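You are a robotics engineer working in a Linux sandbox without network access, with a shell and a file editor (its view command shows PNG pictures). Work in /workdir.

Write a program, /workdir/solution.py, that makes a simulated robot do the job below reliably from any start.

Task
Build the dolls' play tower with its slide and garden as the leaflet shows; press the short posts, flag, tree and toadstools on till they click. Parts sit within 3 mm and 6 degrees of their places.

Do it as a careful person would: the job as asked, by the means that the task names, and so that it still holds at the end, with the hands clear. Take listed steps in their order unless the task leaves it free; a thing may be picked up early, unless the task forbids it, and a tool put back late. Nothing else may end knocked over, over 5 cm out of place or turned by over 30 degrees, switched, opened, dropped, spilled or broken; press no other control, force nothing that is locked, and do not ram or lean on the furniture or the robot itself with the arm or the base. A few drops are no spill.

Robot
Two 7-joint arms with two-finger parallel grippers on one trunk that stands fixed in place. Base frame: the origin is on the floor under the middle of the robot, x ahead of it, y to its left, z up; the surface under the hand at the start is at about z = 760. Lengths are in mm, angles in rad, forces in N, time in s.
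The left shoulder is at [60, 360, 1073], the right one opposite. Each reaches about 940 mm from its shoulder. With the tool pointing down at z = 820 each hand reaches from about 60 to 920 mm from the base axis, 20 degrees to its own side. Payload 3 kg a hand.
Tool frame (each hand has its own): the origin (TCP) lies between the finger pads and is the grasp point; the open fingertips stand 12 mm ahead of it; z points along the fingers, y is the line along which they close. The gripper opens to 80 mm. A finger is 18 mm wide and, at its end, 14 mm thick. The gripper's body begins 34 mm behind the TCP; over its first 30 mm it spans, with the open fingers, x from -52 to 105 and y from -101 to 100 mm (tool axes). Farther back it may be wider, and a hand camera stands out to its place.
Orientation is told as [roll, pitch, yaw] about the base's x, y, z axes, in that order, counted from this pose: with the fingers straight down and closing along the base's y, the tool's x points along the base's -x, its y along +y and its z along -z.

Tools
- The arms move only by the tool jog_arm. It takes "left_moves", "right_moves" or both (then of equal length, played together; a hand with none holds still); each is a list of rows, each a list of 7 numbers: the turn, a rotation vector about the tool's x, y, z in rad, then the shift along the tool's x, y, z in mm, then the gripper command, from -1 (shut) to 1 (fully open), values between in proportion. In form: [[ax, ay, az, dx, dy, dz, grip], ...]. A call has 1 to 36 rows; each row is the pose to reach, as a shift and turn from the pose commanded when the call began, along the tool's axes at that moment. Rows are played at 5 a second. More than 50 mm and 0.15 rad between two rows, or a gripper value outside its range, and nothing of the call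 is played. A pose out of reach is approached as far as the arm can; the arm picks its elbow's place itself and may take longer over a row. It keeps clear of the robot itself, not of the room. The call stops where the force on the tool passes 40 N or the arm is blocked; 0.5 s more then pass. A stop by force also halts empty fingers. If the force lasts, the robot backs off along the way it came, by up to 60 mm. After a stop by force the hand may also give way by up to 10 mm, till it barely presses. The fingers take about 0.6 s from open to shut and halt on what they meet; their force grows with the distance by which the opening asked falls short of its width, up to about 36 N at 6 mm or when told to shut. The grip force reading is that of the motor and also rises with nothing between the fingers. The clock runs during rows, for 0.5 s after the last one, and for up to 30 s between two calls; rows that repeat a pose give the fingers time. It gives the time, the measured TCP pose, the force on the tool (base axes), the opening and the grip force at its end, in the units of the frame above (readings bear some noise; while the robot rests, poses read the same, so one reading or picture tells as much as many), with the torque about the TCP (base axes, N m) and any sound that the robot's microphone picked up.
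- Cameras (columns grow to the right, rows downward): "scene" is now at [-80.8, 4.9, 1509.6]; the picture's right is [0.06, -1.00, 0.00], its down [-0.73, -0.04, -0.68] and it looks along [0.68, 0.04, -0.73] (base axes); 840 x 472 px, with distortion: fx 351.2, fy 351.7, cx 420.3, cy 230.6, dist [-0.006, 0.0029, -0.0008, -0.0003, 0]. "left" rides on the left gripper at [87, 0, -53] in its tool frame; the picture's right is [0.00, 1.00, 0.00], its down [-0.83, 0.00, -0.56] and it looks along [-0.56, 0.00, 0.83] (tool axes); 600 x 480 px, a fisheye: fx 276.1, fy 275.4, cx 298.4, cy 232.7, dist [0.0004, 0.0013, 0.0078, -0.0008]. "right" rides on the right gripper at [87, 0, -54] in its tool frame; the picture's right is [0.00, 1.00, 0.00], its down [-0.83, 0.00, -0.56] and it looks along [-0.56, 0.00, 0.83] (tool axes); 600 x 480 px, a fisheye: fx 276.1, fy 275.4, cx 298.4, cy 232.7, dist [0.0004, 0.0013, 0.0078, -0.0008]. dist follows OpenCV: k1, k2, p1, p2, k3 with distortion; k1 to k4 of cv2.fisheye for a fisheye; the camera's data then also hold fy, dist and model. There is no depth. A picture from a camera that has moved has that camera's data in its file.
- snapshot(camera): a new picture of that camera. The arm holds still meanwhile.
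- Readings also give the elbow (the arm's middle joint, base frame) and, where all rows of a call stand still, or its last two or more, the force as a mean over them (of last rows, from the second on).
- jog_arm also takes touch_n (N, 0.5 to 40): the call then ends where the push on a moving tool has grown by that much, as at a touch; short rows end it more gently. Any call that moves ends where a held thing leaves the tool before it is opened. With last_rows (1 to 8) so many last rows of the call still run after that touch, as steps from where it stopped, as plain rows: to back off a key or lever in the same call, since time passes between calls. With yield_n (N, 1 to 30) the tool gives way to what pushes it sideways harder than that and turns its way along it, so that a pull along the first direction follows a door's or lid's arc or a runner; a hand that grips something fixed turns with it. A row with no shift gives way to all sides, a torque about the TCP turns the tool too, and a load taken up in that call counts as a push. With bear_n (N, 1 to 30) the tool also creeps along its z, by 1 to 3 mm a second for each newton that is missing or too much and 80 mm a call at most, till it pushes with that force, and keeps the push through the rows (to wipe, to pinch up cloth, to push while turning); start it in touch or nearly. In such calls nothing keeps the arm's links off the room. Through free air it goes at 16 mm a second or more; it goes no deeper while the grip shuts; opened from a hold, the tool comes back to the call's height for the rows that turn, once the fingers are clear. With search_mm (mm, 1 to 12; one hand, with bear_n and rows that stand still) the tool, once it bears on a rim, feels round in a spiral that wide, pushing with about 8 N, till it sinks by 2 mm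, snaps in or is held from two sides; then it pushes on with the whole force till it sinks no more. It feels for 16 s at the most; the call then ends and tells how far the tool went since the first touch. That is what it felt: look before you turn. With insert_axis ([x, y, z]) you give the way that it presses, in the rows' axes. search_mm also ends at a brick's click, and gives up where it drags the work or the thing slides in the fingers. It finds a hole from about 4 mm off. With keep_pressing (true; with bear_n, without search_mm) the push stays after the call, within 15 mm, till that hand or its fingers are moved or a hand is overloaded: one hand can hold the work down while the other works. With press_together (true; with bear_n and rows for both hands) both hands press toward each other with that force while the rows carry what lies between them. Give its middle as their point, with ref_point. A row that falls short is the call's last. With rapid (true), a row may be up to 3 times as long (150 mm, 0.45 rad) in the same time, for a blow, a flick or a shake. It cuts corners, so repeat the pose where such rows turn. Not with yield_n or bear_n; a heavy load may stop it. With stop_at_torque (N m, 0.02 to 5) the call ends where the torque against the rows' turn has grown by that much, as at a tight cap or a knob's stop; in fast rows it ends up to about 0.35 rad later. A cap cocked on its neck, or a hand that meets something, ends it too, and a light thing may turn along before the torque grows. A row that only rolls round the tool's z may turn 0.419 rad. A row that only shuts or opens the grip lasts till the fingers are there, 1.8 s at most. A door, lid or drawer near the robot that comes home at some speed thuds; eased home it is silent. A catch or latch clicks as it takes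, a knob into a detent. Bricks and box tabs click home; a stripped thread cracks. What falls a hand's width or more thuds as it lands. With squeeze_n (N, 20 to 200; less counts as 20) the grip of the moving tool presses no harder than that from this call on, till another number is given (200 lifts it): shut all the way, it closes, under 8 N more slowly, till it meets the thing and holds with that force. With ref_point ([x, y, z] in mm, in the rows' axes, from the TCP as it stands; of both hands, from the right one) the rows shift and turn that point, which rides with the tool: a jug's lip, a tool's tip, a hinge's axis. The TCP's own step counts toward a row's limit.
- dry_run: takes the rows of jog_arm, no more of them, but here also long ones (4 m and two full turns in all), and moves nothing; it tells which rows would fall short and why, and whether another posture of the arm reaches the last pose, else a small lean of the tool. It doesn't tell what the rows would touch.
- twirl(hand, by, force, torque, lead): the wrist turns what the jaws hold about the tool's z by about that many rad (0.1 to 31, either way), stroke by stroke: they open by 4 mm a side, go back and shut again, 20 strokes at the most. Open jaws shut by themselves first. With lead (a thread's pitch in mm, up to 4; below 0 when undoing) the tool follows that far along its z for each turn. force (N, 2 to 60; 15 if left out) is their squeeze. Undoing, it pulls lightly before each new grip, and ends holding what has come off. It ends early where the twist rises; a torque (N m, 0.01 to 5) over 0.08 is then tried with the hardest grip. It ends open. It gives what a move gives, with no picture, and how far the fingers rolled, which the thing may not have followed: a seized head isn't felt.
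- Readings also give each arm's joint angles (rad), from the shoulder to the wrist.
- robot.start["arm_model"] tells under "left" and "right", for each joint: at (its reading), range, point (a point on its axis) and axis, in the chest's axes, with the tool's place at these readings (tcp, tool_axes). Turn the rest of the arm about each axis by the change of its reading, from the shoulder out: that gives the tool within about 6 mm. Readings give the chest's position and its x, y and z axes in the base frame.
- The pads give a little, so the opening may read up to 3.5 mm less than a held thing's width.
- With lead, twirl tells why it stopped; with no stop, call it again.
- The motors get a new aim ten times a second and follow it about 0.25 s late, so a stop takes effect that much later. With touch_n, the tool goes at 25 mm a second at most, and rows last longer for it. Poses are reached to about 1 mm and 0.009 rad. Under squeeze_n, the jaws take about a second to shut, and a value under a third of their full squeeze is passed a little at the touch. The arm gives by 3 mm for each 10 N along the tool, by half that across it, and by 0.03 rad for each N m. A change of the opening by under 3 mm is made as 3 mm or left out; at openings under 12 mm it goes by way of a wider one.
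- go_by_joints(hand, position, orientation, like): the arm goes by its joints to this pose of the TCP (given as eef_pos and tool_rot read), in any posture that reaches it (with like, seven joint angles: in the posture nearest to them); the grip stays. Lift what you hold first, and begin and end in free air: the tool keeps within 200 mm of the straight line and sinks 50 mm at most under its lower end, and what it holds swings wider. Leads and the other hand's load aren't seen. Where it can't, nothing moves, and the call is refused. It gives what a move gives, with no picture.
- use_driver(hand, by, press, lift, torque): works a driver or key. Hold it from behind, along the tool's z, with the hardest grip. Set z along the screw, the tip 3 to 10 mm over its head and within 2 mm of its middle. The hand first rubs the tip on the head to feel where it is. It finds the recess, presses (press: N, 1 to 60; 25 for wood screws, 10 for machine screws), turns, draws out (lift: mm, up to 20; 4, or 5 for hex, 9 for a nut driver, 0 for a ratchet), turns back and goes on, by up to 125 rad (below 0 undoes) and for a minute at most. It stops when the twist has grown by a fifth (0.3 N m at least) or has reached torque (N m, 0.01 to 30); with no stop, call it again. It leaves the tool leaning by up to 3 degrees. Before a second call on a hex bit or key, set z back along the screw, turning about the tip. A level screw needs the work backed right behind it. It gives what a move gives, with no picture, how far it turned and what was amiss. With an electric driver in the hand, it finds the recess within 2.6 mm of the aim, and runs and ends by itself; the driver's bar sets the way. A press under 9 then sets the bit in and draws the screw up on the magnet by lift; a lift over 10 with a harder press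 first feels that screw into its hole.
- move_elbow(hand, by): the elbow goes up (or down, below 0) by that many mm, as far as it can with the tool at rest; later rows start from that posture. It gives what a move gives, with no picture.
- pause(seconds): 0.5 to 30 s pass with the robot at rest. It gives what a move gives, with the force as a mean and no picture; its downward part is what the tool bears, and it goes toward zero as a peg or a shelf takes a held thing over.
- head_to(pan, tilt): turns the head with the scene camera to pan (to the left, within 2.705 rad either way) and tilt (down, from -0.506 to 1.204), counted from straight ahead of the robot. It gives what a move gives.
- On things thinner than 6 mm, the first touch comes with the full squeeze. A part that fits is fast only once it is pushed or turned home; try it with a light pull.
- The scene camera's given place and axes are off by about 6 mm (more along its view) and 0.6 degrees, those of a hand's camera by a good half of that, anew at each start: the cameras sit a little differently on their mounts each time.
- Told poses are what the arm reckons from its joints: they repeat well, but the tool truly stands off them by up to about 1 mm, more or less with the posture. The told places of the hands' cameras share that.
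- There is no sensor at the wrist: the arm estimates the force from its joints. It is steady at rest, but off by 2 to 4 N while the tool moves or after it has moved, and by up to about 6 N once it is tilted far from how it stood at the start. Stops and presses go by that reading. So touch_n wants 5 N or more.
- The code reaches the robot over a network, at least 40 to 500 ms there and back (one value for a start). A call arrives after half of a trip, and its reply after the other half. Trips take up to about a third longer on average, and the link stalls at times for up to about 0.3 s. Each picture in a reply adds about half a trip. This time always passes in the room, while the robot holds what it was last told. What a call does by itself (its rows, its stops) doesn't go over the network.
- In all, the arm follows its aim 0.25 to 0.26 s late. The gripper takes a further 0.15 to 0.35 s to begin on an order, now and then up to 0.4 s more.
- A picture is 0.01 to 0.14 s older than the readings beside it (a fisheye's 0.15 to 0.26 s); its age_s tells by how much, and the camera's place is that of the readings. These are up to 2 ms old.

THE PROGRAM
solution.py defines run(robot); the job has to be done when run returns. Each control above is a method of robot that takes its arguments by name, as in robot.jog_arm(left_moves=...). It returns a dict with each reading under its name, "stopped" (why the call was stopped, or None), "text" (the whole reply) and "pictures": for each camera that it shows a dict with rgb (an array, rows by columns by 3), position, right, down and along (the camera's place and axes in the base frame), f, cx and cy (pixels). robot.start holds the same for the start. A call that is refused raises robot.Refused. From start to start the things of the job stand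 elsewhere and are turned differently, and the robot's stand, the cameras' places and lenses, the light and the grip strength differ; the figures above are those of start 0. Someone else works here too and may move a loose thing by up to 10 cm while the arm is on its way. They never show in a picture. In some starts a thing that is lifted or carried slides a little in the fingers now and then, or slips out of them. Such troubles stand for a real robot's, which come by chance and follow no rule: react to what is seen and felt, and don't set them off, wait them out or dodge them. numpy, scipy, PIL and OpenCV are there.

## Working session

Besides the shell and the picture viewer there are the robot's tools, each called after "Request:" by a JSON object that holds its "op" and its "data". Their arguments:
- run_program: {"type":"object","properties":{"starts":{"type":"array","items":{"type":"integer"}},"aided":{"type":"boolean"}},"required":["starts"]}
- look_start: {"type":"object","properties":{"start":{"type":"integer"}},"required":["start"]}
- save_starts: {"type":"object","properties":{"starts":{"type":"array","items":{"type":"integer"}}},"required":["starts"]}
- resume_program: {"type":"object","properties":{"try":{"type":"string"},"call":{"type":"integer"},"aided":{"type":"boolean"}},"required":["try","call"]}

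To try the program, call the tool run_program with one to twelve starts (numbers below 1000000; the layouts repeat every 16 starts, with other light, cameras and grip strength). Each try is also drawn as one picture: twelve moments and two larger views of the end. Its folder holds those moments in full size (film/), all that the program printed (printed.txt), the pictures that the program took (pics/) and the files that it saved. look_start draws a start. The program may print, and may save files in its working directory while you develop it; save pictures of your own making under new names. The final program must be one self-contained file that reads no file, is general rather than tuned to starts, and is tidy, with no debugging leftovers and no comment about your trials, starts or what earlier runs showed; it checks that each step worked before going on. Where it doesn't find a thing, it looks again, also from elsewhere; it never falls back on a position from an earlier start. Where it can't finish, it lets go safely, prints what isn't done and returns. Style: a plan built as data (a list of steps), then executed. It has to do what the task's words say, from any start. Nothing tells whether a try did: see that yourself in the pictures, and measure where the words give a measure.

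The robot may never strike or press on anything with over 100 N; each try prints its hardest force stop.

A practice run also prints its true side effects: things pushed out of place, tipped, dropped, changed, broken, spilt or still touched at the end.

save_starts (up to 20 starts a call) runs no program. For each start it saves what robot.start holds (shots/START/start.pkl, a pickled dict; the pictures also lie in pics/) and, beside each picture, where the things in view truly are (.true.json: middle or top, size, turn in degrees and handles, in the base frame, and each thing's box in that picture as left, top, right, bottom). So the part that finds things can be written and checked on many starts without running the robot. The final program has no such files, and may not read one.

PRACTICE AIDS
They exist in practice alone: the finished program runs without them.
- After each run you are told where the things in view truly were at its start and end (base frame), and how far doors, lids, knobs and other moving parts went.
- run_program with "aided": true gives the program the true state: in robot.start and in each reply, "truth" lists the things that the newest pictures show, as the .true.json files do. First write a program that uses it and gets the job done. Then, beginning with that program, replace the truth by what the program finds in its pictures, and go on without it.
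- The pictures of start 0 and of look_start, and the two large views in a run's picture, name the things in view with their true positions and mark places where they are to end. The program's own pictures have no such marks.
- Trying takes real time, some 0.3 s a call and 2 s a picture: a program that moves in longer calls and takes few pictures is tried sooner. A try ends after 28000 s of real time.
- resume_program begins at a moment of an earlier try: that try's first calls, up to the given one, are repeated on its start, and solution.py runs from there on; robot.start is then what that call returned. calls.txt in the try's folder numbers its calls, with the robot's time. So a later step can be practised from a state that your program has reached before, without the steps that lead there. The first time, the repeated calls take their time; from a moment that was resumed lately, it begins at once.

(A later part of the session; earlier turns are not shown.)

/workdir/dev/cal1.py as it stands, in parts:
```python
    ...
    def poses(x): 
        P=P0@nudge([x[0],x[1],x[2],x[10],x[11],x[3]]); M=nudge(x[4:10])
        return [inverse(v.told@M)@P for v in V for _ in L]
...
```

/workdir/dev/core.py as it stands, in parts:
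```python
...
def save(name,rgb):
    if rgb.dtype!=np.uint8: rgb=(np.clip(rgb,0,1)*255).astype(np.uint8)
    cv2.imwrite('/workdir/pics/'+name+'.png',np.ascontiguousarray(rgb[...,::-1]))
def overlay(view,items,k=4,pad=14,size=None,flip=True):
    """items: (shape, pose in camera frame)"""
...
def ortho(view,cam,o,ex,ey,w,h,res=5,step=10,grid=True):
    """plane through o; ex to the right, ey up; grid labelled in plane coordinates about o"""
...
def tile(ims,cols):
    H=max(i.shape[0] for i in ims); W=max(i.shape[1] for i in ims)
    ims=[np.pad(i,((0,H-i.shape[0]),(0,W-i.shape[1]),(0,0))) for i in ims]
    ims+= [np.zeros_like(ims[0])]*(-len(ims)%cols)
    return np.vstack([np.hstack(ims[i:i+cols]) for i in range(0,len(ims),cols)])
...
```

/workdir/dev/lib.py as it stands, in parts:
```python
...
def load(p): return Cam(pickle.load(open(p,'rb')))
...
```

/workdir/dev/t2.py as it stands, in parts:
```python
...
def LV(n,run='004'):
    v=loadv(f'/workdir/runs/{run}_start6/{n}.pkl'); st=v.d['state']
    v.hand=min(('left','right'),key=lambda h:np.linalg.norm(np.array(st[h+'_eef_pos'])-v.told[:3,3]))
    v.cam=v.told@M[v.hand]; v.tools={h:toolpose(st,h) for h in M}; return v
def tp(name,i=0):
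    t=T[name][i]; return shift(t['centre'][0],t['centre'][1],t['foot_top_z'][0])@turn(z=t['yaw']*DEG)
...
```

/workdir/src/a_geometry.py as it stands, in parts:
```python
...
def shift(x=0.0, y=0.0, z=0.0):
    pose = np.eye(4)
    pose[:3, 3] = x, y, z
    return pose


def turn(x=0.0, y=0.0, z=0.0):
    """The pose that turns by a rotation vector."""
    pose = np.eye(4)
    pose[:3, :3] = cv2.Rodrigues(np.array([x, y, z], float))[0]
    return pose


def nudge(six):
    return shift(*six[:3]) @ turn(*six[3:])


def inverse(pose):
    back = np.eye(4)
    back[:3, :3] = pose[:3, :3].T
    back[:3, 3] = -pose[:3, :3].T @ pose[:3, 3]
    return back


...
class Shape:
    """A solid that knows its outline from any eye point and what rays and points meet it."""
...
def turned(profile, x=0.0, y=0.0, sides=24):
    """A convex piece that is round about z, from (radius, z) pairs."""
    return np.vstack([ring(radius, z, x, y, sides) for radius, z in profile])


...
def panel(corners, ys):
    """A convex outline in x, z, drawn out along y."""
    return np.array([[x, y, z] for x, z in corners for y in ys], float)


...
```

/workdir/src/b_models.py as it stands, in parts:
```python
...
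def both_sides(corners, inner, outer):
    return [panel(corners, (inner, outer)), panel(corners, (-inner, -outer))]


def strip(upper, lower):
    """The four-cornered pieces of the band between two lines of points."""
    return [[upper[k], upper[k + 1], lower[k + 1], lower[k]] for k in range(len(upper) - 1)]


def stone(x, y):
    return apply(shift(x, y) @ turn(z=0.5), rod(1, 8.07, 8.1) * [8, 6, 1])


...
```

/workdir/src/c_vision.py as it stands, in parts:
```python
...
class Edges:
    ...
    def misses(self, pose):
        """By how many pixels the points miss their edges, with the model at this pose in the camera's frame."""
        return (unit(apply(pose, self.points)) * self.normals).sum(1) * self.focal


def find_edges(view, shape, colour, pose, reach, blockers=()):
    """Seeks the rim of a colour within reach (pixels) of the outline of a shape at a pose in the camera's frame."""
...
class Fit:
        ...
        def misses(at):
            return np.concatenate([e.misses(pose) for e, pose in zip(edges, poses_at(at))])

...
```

View /workdir/pics/v.png

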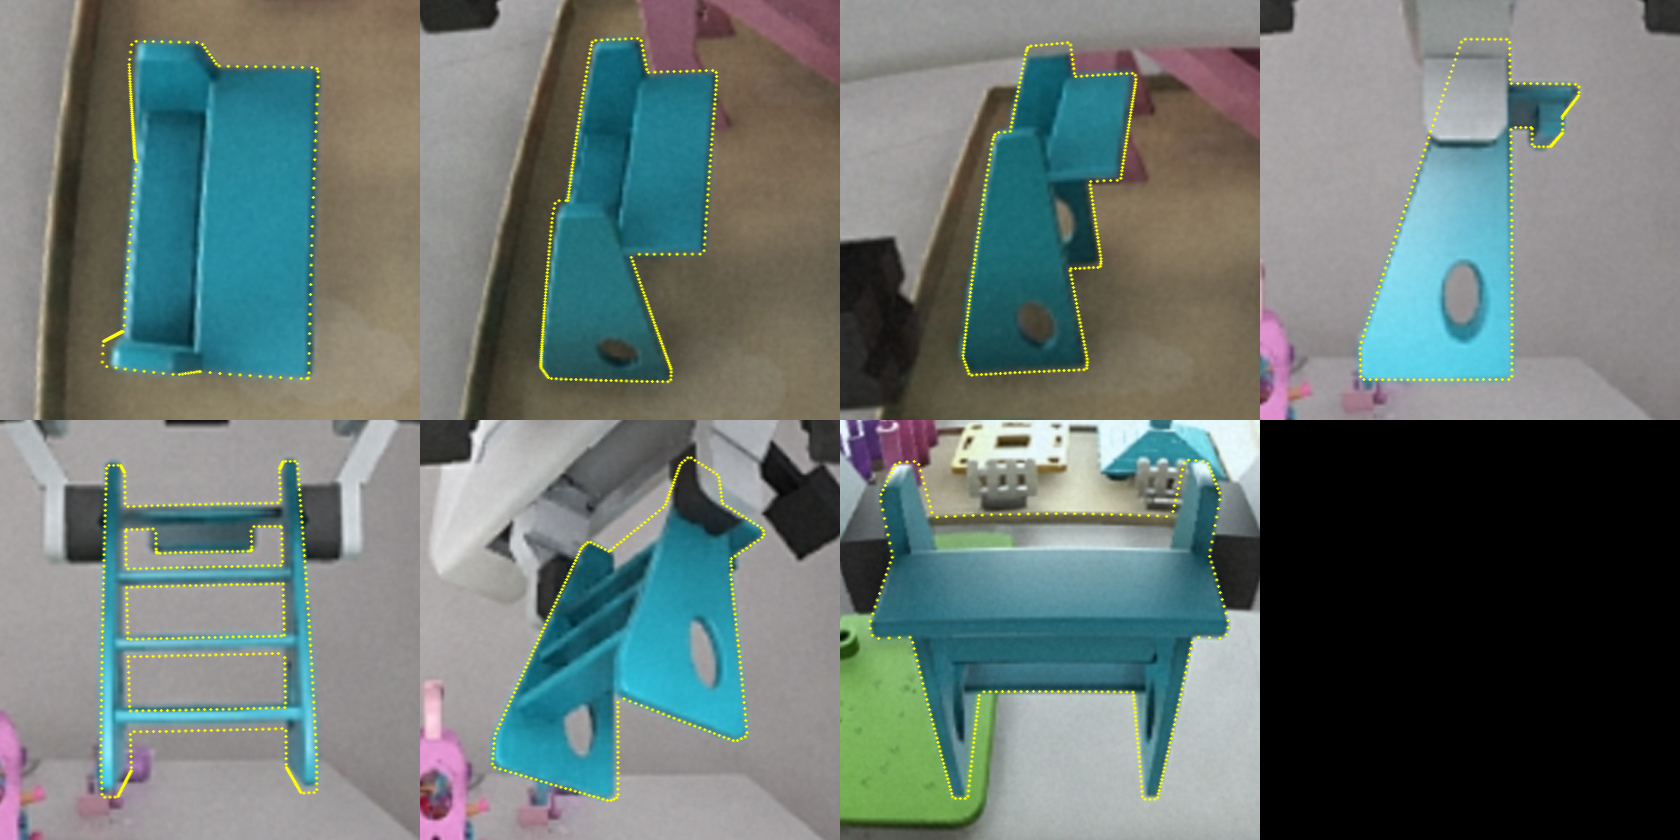

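```bash
cd /workdir/dev && cat > refine.py <<'E'
from t2 import *
def fingers(v,h,w):
    pcs=[]
    for s in(1,-1):
        pcs+= [box((-9.5,9.5),(s*w/2,s*(w/2+15)),(-8,12.5)),box((-11,11),(s*(w/2+4),s*(w/2+28)),(-36,-6))]
    pcs.append(box((-22,22),(-104,104),(-110,-33)))
    return (Shape(pcs,50),inverse(v.cam)@v.tools[h])
def refine(build,p0,col,groups,rounds=(1,.5,.25,.12),others=None,size=(330,330)):
    """groups: list of (pose, sigma6, [(view, blockers)])"""
    p=dict(p0); poses=[g[0] for g in groups]
    def blk(v,b,P,p): return list(b)+([(Shape(others(**p),50),inverse(v.cam)@P)] if others else [])
    def cost(p):
        S=Shape(build(**p)); c=0;n=0
        for (P0,sig,vs),P in zip(groups,poses):
            for v,b in vs:
                Tc=inverse(v.cam)@P; e=find_edges(v,S,col,Tc,3,blk(v,b,P,p)); m=e.misses(Tc)
                c+=(e.weights*m*m/(m*m+.6)).sum()+(e.sought-e.weights.sum()); n+=e.sought
        return c/n
    for st in rounds:
      for rep in range(2):
        S=Shape(build(**p))
        for i,(P0,sig,vs) in enumerate(groups):
            f=fit([(v,S,col,blk(v,b,poses[i],p)) for v,b in vs],lambda x:[inverse(v.cam)@P0@nudge(x) for v,b in vs],sig,(8,4,2))
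            poses[i]=P0@nudge(f.values)
        c=cost(p)
        for k in p:
            for d in(st,-st):
                q=dict(p); q[k]+=d; cq=cost(q)
                if cq<c-1e-4: p,c=q,cq; break
    print(col,round(c,3),{k:round(v,2) for k,v in p.items()})
    S=Shape(build(**p))
    return [overlay(v,[(S,inverse(v.cam)@P)],size=size) for (a,b,vs),P in zip(groups,poses) for v,_ in vs],poses
STAND=(3,3,2,1e-4,1e-4,.05); HELD=(2,2,2,.03,.03,.03)
def heldgroups(name,h,P,ns,w):
    G=inverse(LV(name+'_shut','006').tools[h])@P; out=[]
    for n in ns:
        v=LV(f'{name}_{n}','006'); out.append((v.tools[h]@G,HELD,[(v,[fingers(v,h,w)])]))
    return out
if __name__=='__main__':
    def ladder(t,top,xt,xf,zf,xb,r0,r1,r2,rz,rt,rb,tg0,tg1,tz0,tz1,ta,tb,tw,tz):
        return (both_sides([(xf,0),(xb,0),(xb,top),(xt,top),(xf,zf)],24-t,24)
          +[box((x,x+rb),(-22,22),(z+rz-rt,z+rz+rt)) for x,z in((r0,16.5),(r1,33),(r2,49.5))]
          +[box((tg0,tg1),(-24,24),(tz0,tz1)),box((ta,tb),(-tw,tw),(tz,tz0))])
    P=tp('toy ladder')@turn(z=np.pi)@shift(-1.6)
    g=[(P,STAND,[(LV(n),[]) for n in('lad0','lad1','toad0','tree1')])]+heldgroups('ladder','right',P,[0,1,2,'up'],48)
    ims,_=refine(ladder,dict(t=2.5,top=78,xt=0,xf=-23.7,zf=8,xb=11,r0=-16,r1=-10,r2=-4,rz=0,rt=1.25,rb=14,tg0=7,tg1=27,tz0=65.7,tz1=68.3,ta=19.5,tb=24.5,tw=13,tz=58.5),'teal',g)
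    save('v',tile(ims,4))
E
time python refine.py
```

```text
teal 0.258 {'t': 2.62, 'top': 77.75, 'xt': 0.62, 'xf': -23.7, 'zf': 8, 'xb': 10.75, 'r0': -19.62, 'r1': -10, 'r2': -6.37, 'rz': 0, 'rt': 1.25, 'rb': 14.75, 'tg0': 7.49, 'tg1': 27.37, 'tz0': 65.95, 'tz1': 68.18, 'ta': 20.75, 'tb': 24.5, 'tw': 14.5, 'tz': 58.5}
real	0m7.795s
user	0m7.792s
sys	0m0.125s
```

View /workdir/pics/v.png

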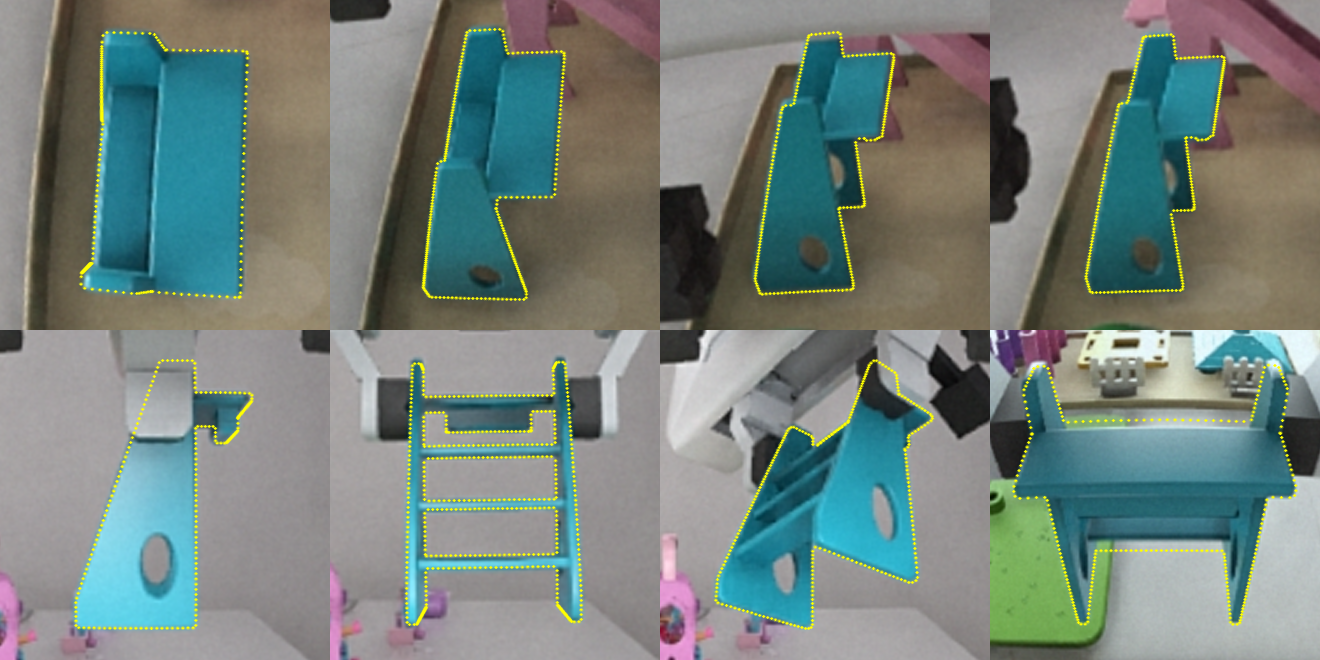

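```bash
cd /workdir/dev && cat > r2.py <<'E'
from refine import *
def ladder(t,top,xt,xf,zf,xb,r0,r1,r2,rz,rt,rb,tg0,tg1,tz0,tz1,ta,tb,tw,tz):
    return (both_sides([(xf,0),(xb,0),(xb,top),(xt,top),(xf,zf)],24-t,24)
      +[box((x,x+rb),(-22,22),(z+rz-rt,z+rz+rt)) for x,z in((r0,16.5),(r1,33),(r2,49.5))]
      +[box((tg0,tg1),(-24,24),(tz0,tz1)),box((ta,tb),(-tw,tw),(tz,tz0))])
P=tp('toy ladder')@turn(z=np.pi)@shift(-1.6)
g=[(P,STAND,[(LV(n),[]) for n in('lad0','lad1','toad0','tree1')])]+heldgroups('ladder','right',P,[0,1,2,'up'],48)
ims,_=refine(ladder,dict(t=2.5,top=78,xt=0.6,xf=-23.7,zf=8,xb=11,r0=-18.5,r1=-13,r2=-7,rz=0,rt=1.25,rb=11,tg0=10,tg1=27,tz0=65.7,tz1=68.3,ta=19.5,tb=24.5,tw=13.5,tz=58.5),'teal',g)
ims=ims[4:]
def slide(xb,tg1,tz0,tz1,ta,tb,tw,tz,w,t,l0,l1,l2,bt,**k):
    top=[(x if i else xb,z+k[f'u{i}']) for i,(x,z) in enumerate(SLIDE_TOP)]; bed=[(x if i else xb,z+k[f'b{i}']) for i,(x,z) in enumerate(SLIDE_BED)]
    top[-1]=(top[-1][0]+k['e'],top[-1][1]); bed[-1]=(bed[-1][0]+k['e'],bed[-1][1])
    return ([piece for part in strip(top,bed) for piece in both_sides(part, w-t, w)]
         + [panel(part, (-w+t, w-t)) for part in strip([(x, z + bt) for x, z in bed], bed)]
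         + both_sides([(xb, 0), (l0, 0), (l1, 34), (xb, 34)], w-t,w)
         + both_sides([(xb, 34), (l1, 34), (l2, 58), (xb, 66)], w-t,w)
         + [box((tg1, xb), (-w, w), (tz0,tz1)), box((ta,tb), (-tw,tw), (tz,tz0))])
P=tp('slide chute')
v=LV('slide_shut','006')
S=Shape(SLIDE)
best=max(((fit([(v,S,'pink',[fingers(v,'right',2.5)])],lambda x:[inverse(v.cam)@shift(0,dy)@P@nudge([x[0],x[1],0,0,0,x[2]])],(5,5,.05),(12,6,3,2)),dy) for dy in(-30,-24,-12,0,12,24,30)),key=lambda a:a[0].matched)
x=best[0].values; Ph=shift(0,best[1])@P@nudge([x[0],x[1],0,0,0,x[2]]); print(best[1],x,best[0].share)
g=[(P,STAND,[(LV(n),[]) for n in('lad0','slide0','slide1')])]+heldgroups('slide','right',Ph,[0,1,2,3,'up'],2.5)
p=dict(xb=-46.6,tg1=-63.7,tz0=65.5,tz1=68,ta=-61.5,tb=-56.5,tw=13.5,tz=58,w=25,t=2.5,l0=-24,l1=-32.5,l2=-30,bt=2.8,e=0)
p.update({f'{c}{i}':0 for c in 'ub' for i in range(10)})
i2,_=refine(slide,p,'pink',g,rounds=(.6,.3,.15))
save('v',tile(ims+i2,4))
E
time python r2.py
```

```text
teal 0.238 {'t': 2.75, 'top': 78.74, 'xt': 1.09, 'xf': -23.58, 'zf': 7.87, 'xb': 11, 'r0': -18.74, 'r1': -12, 'r2': -7.5, 'rz': -0.12, 'rt': 1.25, 'rb': 11, 'tg0': 7.25, 'tg1': 27.5, 'tz0': 66.2, 'tz1': 67.93, 'ta': 20.88, 'tb': 24.75, 'tw': 14.62, 'tz': 58.5}
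24 [ 5.31 -2.64 -0.02] 0.10291597062534133
pink 0.575 {'xb': -46.6, 'tg1': -64.0, 'tz0': 66.7, 'tz1': 67.4, 'ta': -60.75, 'tb': -55.3, 'tw': 13.5, 'tz': 59.2, 'w': 25, 't': 2.95, 'l0': -24, 'l1': -33.55, 'l2': -30.6, 'bt': 2.95, 'e': 0, 'u0': 0.3, 'u1': 0.45, 'u2': -0.3, 'u3': -0.45, 'u4': -0.9, 'u5': 0.3, 'u6': 0, 'u7': 0.3, 'u8': -0.3, 'u9': -0.45, 'b0': 0, 'b1': 0.15, 'b2': -0.6, 'b3': -0.3, 'b4': -0.3, 'b5': -0.3, 'b6': 0.15, 'b7': 0.3, 'b8': 0.45, 'b9': 0}
real	0m30.760s
user	0m52.069s
sys	0m0.303s
```

View /workdir/pics/v.png

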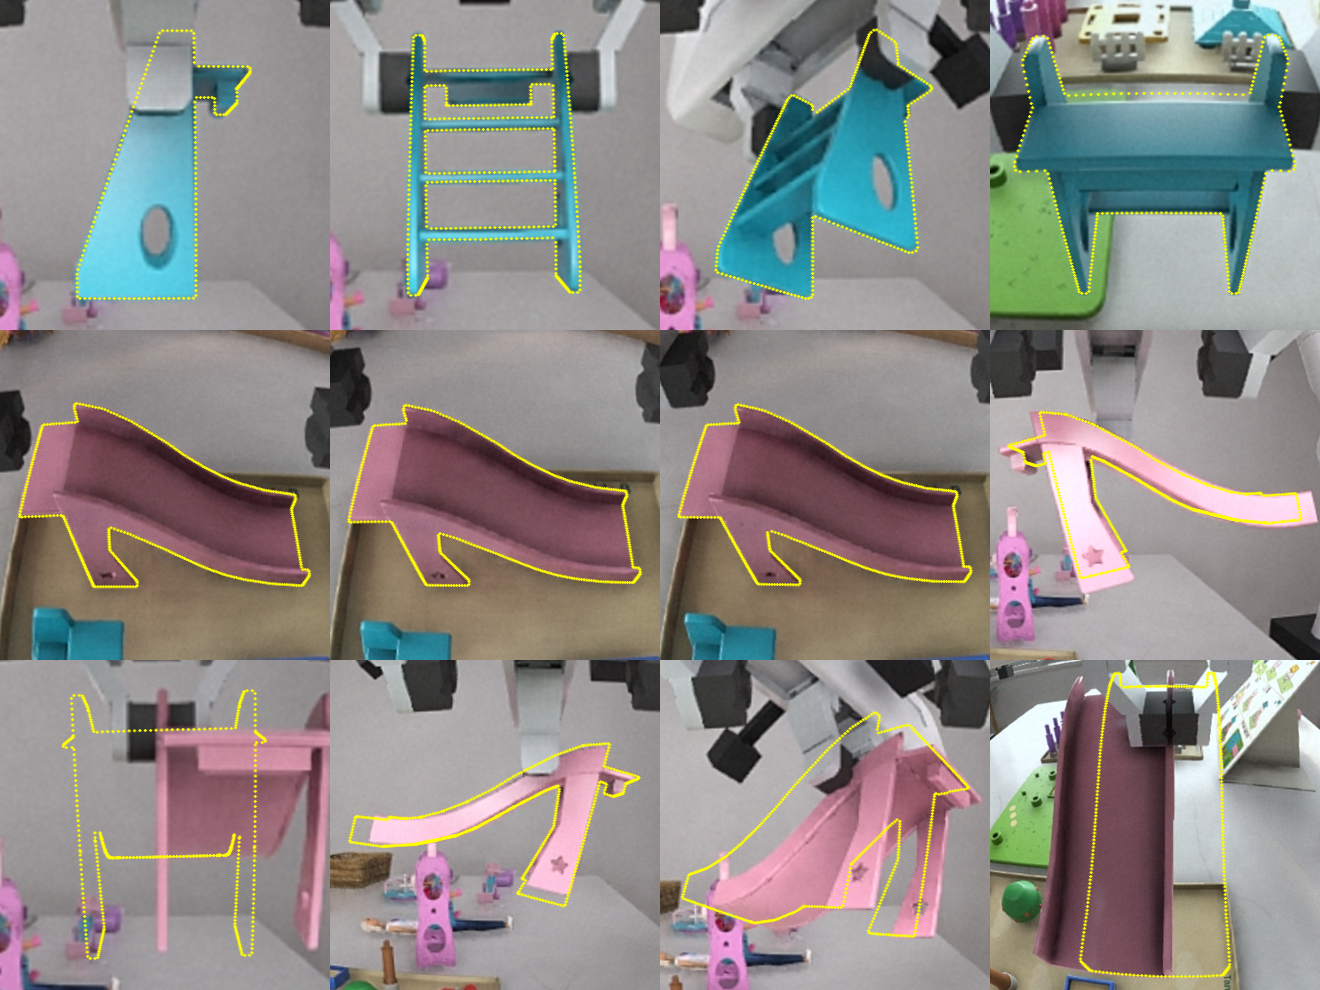

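```bash
cd /workdir/dev && python - <<'E'
s=open('r2.py').read()
a=s.index('P=tp(\'toy ladder\')'); b=s.index('def slide')
s=s[:a]+'ims=[]\n'+s[b:]
s=s.replace("shift(0,dy)@P@nudge","P@shift(0,dy)@nudge").replace("shift(0,best[1])@P@","P@shift(0,best[1])@").replace("(-30,-24,-12,0,12,24,30)","(-24,24)")
open('r2.py','w').write(s)
E
time python r2.py
```

```text
-24 [-16.46   1.88  -0.02] 0.7015830421125855
pink 0.287 {'xb': -46.6, 'tg1': -63.85, 'tz0': 66.7, 'tz1': 66.95, 'ta': -62.55, 'tb': -56.5, 'tw': 13.65, 'tz': 58.0, 'w': 25, 't': 2.5, 'l0': -24, 'l1': -33.1, 'l2': -30.15, 'bt': 2.8, 'e': 0, 'u0': 0.3, 'u1': 0.6, 'u2': -0.3, 'u3': -0.9, 'u4': -0.6, 'u5': 0.3, 'u6': -0.3, 'u7': 0, 'u8': 0.0, 'u9': 0.15, 'b0': -0.3, 'b1': 0.15, 'b2': -0.3, 'b3': 0.3, 'b4': 0.15, 'b5': 0.3, 'b6': 0.15, 'b7': 0, 'b8': 0, 'b9': 0}
real	0m23.176s
user	0m45.120s
sys	0m0.163s
```

View /workdir/pics/v.png

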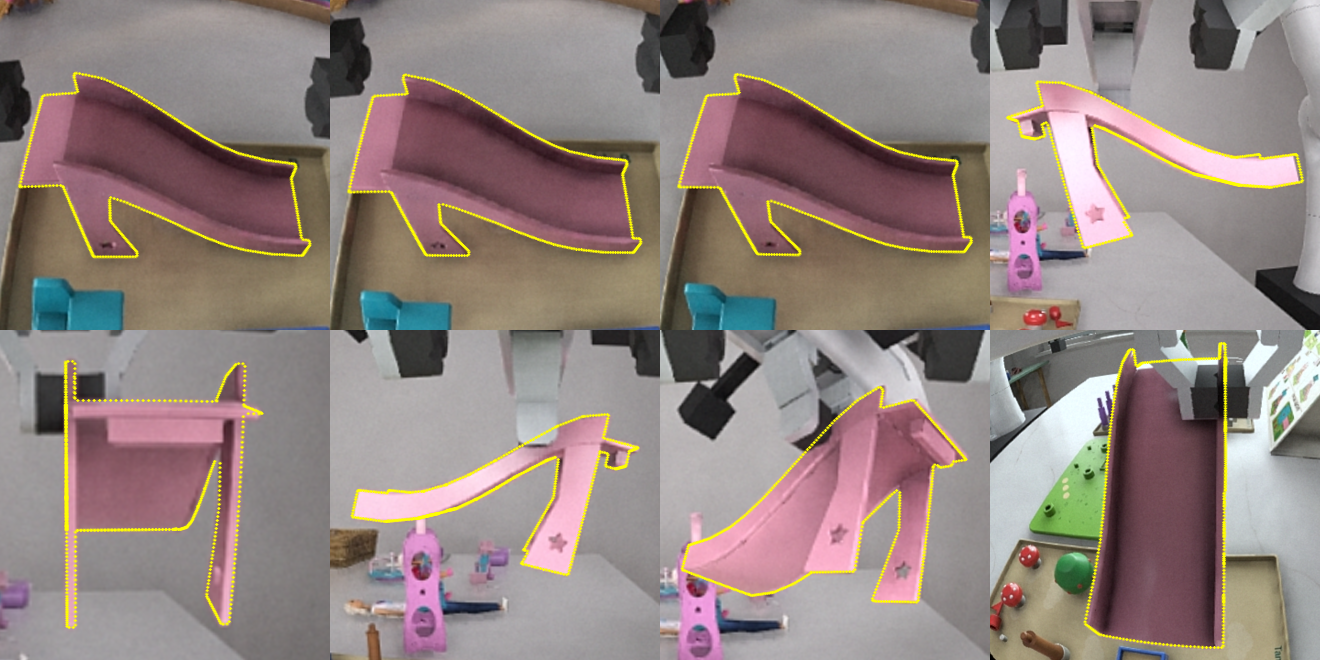

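```bash
cd /workdir/dev && cat > r3.py <<'E'
from refine import *
ims=[]
def near(name,x,y):
    i=min(range(len(T[name])),key=lambda i:np.hypot(T[name][i]['centre'][0]-x,T[name][i]['centre'][1]-y)); return tp(name,i)
def grabbed(name,h): return LV(name+'_shut','006').tools[h][:2,3]
# short post
def short(r0,z0,r1,z1,r2,z2,r3,top): return [turned([(r0-1.3,0),(r0,1.3),(r0,z0)]),rod(r1,z0,z1),rod(r2,z1,z2),turned([(r3,z2),(r3,top-1.3),(r3-1.2,top)])]
P=near('short post',*grabbed('short','left'))
i,_=refine(short,dict(r0=5,z0=11.5,r1=8,z1=37,r2=7.5,z2=57,r3=4.7,top=79.3),'purple',heldgroups('short','left',P,[0,1,'up'],15),rounds=(.4,.2,.1),size=(260,260)); ims+=i
def tall(r1,z1,r2,z2,r3,top): return [rod(r1,0,z1),rod(r2,z1,z2),turned([(r3,z2),(r3,top-1.2),(r3-1.1,top)])]
P=near('tall post',*grabbed('tall','left'))
i,_=refine(tall,dict(r1=8.5,z1=18,r2=7.5,z2=82,r3=4.5,top=89.5),'magenta',heldgroups('tall','left',P,[0,1,'up'],15),rounds=(.4,.2,.1),size=(260,260)); ims+=i
def rail(tw,tz,w,t,z1,z2,z3,pw,p1,p2,zs,top,tw2,pt):
    return ([box((-tw,tw),(-2.8,2.8),(0,tz)),box((-w,w),(-t,t),(tz,z1)),box((-w,w),(-t,t),(z2,z3))]
       +[panel([(x-pw,z1),(x+pw,z1),(x+pw,zs),(x+tw2,top),(x-tw2,top),(x-pw,zs)],(-pt,pt)) for x in(-p2,-p1,p1,p2)])
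P=near('toy railing',*grabbed('rail','left'))
holder=lambda **k:[box((-20,20),(-7,7),(-1,9))]
i,_=refine(rail,dict(tw=13.5,tz=8,w=28,t=3,z1=15,z2=29.5,z3=35,pw=4.5,p1=7.8,p2=23.5,zs=38,top=42.5,tw2=2,pt=2.8),'white',[(P,STAND,[(LV(n),[]) for n in('deck0','deck1','posts0')])],rounds=(.1,),size=(260,260)); ims+=i
def roof(w,z0,z1,w2,z2,rk,zk,rp,top,rs): return ([np.vstack([box((-w,w),(-w,w),(z0,z1)),box((-w2,w2),(-w2,w2),(z2,))]),rod(rk,z2,zk),turned([(rp,zk),(rp,top-1),(rp-.9,top)])]+[rod(rs,0,z0,*at) for at in CORNERS])
P=tp('tower roof')
i,_=refine(roof,dict(w=56,z0=9,z1=12.5,w2=10,z2=37.5,rk=10,zk=51.5,rp=3.7,top=60,rs=10.4),'teal',[(P,STAND,[(LV(n),[]) for n in('roof0','roof1')])]+heldgroups('roof','left',P,[0,1,'up'],20),rounds=(.5,.25,.1),size=(260,260)); ims+=i
def at(name,z):
    return shift(*grabbed(name,'right'),z)
def trunk(r0,z0,r1,r2,z2,r3,z3,r4,z4,rp,top): return [turned([(r0-1.3,0),(r0,1.3),(r0,z0)]),turned([(r1,z0),(r2,z2)]),turned([(r2,z2),(r3,z3)]),turned([(r3,z3),(r4,z4)]),turned([(rp,z4),(rp,top-1),(rp-.9,top)])]
i,_=refine(trunk,dict(r0=5,z0=11.3,r1=9.2,r2=7.3,z2=17.5,r3=6.8,z3=51,r4=7.5,z4=57.3,rp=3.8,top=66.3),'brown',heldgroups('trunk','right',at('trunk',765),[0,1,'up'],15),rounds=(.4,.2,.1),size=(260,260)); ims+=i
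def crown(**k): return [turned([(k[f'r{j}'],z) for j,z in enumerate((10,14.5,19.5,27.5,36,42,45.5))]+[(3,k['top'])]),rod(k['rs'],0,10)]
i,_=refine(crown,dict(r0=10,r1=20,r2=22.7,r3=22.7,r4=19,r5=14,r6=10,top=47.5,rs=8.5),'leaf',heldgroups('crown','right',at('crown',764),[0,1,'up'],44)+[(at('crown',764),STAND,[(LV(n),[]) for n in('toad0','tree0','tree1')])],rounds=(.8,.4,.15),size=(260,260)); ims+=i[:4]
def cap(r0,z0,z1,r2,r3,top): return [turned([(r0,z0),(r0,z1),(r2,26),(r3,top)])]
i,_=refine(cap,dict(r0=15,z0=15.3,z1=22,r2=12,r3=7,top=29.3),'red',heldgroups('toad','right',at('toad',764),[0,1,'up'],28)+[(at('toad',764),STAND,[(LV(n),[]) for n in('toad0','toad1')])],rounds=(.5,.25,.1),size=(260,260)); ims+=i[:4]
save('v',tile(ims,7))
E
time python r3.py
```

```text
purple 0.326 {'r0': 4.8, 'z0': 11.2, 'r1': 8, 'z1': 37.5, 'r2': 7.7, 'z2': 56.8, 'r3': 4.7, 'top': 79.7}
magenta 0.37 {'r1': 8.5, 'z1': 16.6, 'r2': 7.4, 'z2': 81.2, 'r3': 4.6, 'top': 89.4}
white 0.555 {'tw': 13.3, 'tz': 8, 'w': 27.9, 't': 2.8, 'z1': 15.2, 'z2': 29.3, 'z3': 35.1, 'pw': 4.4, 'p1': 8.0, 'p2': 23.5, 'zs': 38.2, 'top': 42.6, 'tw2': 2.2, 'pt': 2.7}
teal 0.204 {'w': 56, 'z0': 9, 'z1': 12.5, 'w2': 10.75, 'z2': 37.5, 'rk': 9.6, 'zk': 51.0, 'rp': 3.8, 'top': 59.4, 'rs': 10.15}
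brown 0.28 {'r0': 5, 'z0': 11.1, 'r1': 9.6, 'r2': 7.6, 'z2': 17.7, 'r3': 7.1, 'z3': 51.0, 'r4': 7.7, 'z4': 56.9, 'rp': 4.0, 'top': 65.3}
leaf 0.46 {'r0': 12.4, 'r1': 19.85, 'r2': 22.7, 'r3': 23.4, 'r4': 18.45, 'r5': 14.1, 'r6': 9.05, 'top': 46.3, 'rs': 8.65}
red 0.277 {'r0': 14.9, 'z0': 15.2, 'z1': 22.1, 'r2': 11.05, 'r3': 6.3, 'top': 29.3}
real	0m9.075s
user	0m16.394s
sys	0m0.177s
```

View /workdir/pics/v.png

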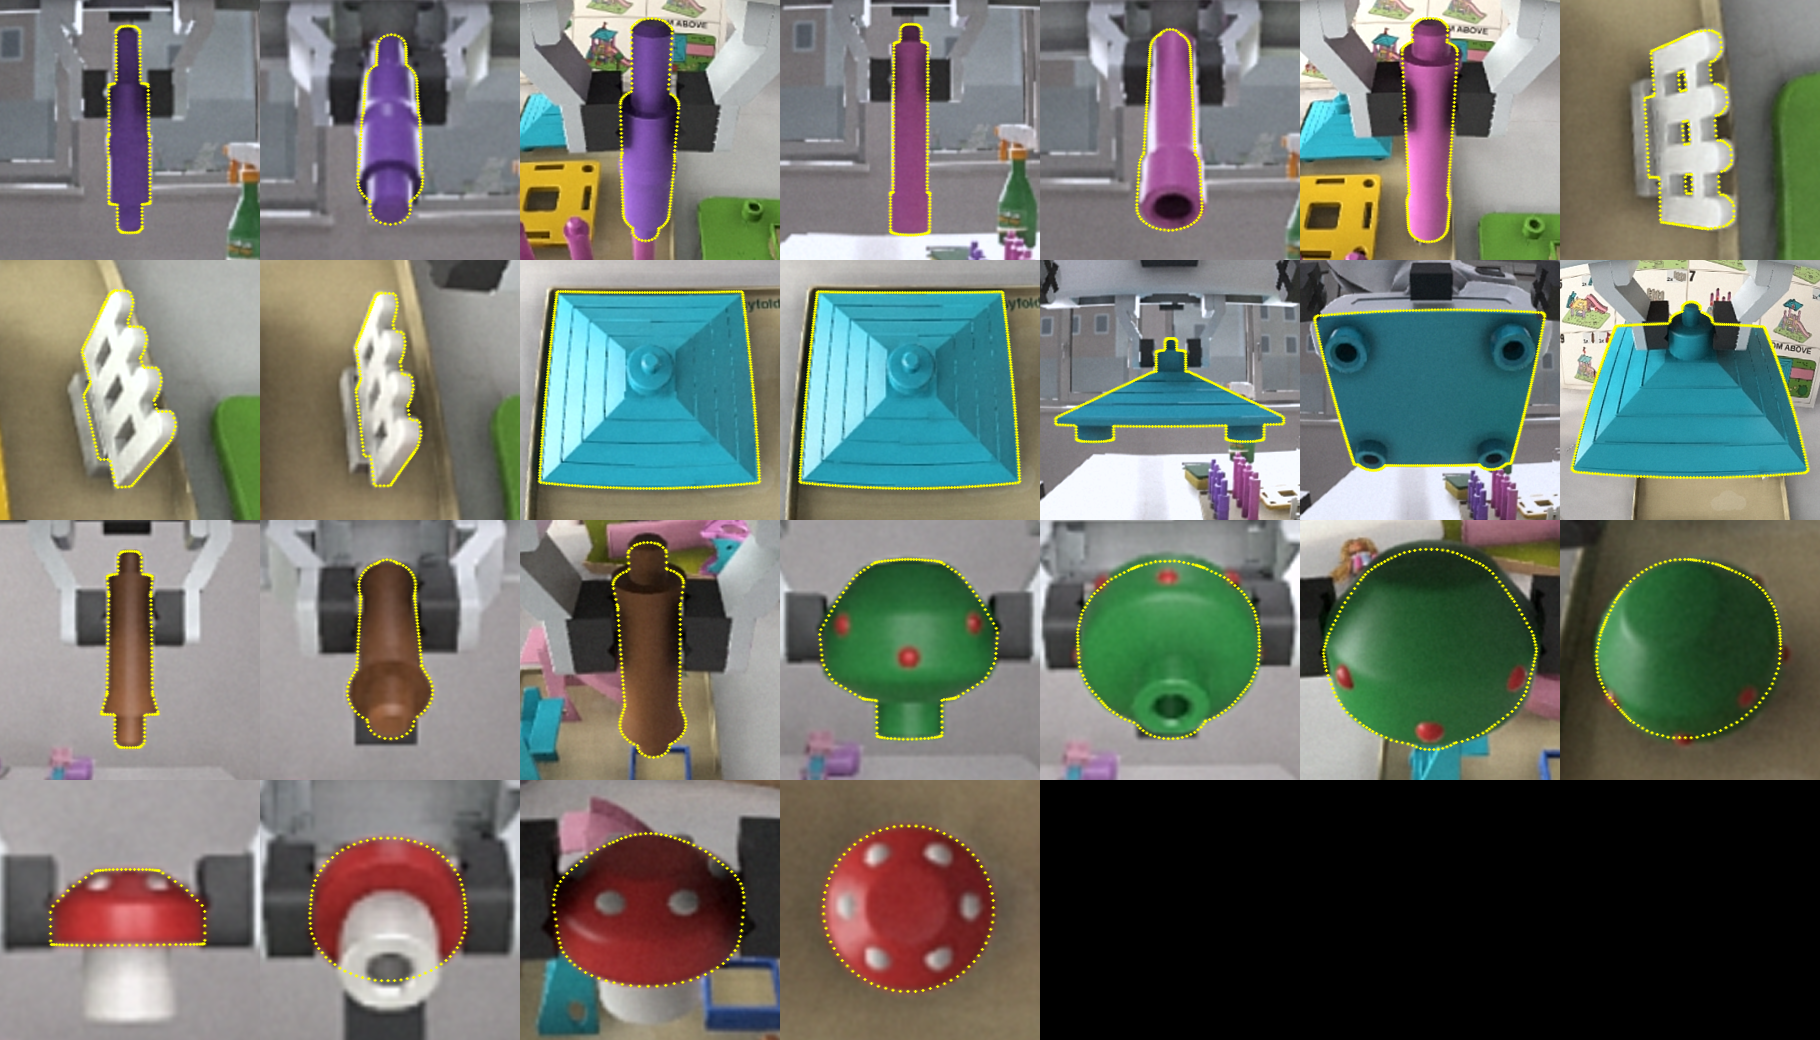

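```bash
cd /workdir/dev && cat > r4.py <<'E'
from refine import *
def grabbed(name,h): return LV(name+'_shut','006').tools[h][:2,3]
def at(name,z): return shift(*grabbed(name,'right'),z)
def crown(**k): return [turned([(k[f'r{j}'],k[f'z{j}']) for j in range(6)]),rod(k['rs'],0,k['z0'])]
ims,_=refine(crown,dict(r0=10,z0=10,r1=20,z1=14.5,r2=22.7,z2=20,r3=22.7,z3=29,r4=19,z4=37,r5=10,z5=46.5,rs=8.5),'leaf',heldgroups('crown','right',at('crown',764),[0,1,'up'],44)+[(at('crown',764),STAND,[(LV(n),[]) for n in('toad0','tree0')])],rounds=(1,.5,.25),size=(300,300))
P={h:pickle.load(open(f'/workdir/dev/cal6_{h}.pkl','rb'))[1] for h in M}
row=[]
for n,run in(('plate0','004'),('plateB0','004'),('plateB1','004'),('cal_right1','005'),('cal_right4','005')):
    v=LV(n,run); Pl=P[v.hand]
    f=fit([(v,Shape(LAWN,3),'lawn',()),(v,Shape(HOLES),'dark',()),(v,Shape([stone(*s) for s in STONES]),'sand',())],lambda x:[inverse(v.cam)@Pl@nudge([x[0],x[1],x[2],0,0,x[3]])]*3,(3,3,1,.02),(6,3,2))
    Pl=Pl@nudge([*f.values[:3],0,0,f.values[3]]); print(n,f.values,f.share)
    for k in (0,1):
        row.append(overlay(v,[(Shape(PINS[k:k+1]),inverse(v.cam)@Pl)],size=(150,300),pad=10))
tr=[]
for n in('posts0','toad0'):
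    v=LV(n); o=(tp('tower deck')[:3,3] if n=='posts0' else tp('toy sandpit')[:3,3]); o[2]=776
    tr.append(ortho(v,v.cam,o+[-40,0,0],[0,-1,0],[1,0,0],300,340,2.5,20))
save('v',np.vstack([tile(ims,5),tile(row,10),tile(tr,2)]))
E
time python r4.py
```

```text
leaf 0.418 {'r0': 12.5, 'z0': 10, 'r1': 20, 'z1': 14.5, 'r2': 22.7, 'z2': 18.75, 'r3': 23.2, 'z3': 28.5, 'r4': 19, 'z4': 37.5, 'r5': 9, 'z5': 45.75, 'rs': 8.75}
plate0 [ 0.01  0.35 -0.14  0.  ] 0.9819288190794114
plateB0 [ 0.16 -0.27  0.04  0.  ] 0.8926678538323727
plateB1 [ 0.11 -0.03  0.01 -0.  ] 0.8792413017379124
cal_right1 [0.07 0.1  0.23 0.  ] 0.9714136622729445
cal_right4 [ 0.1  -0.23 -0.16 -0.  ] 0.9938056078824523
real	0m2.659s
user	0m4.400s
sys	0m0.145s
```

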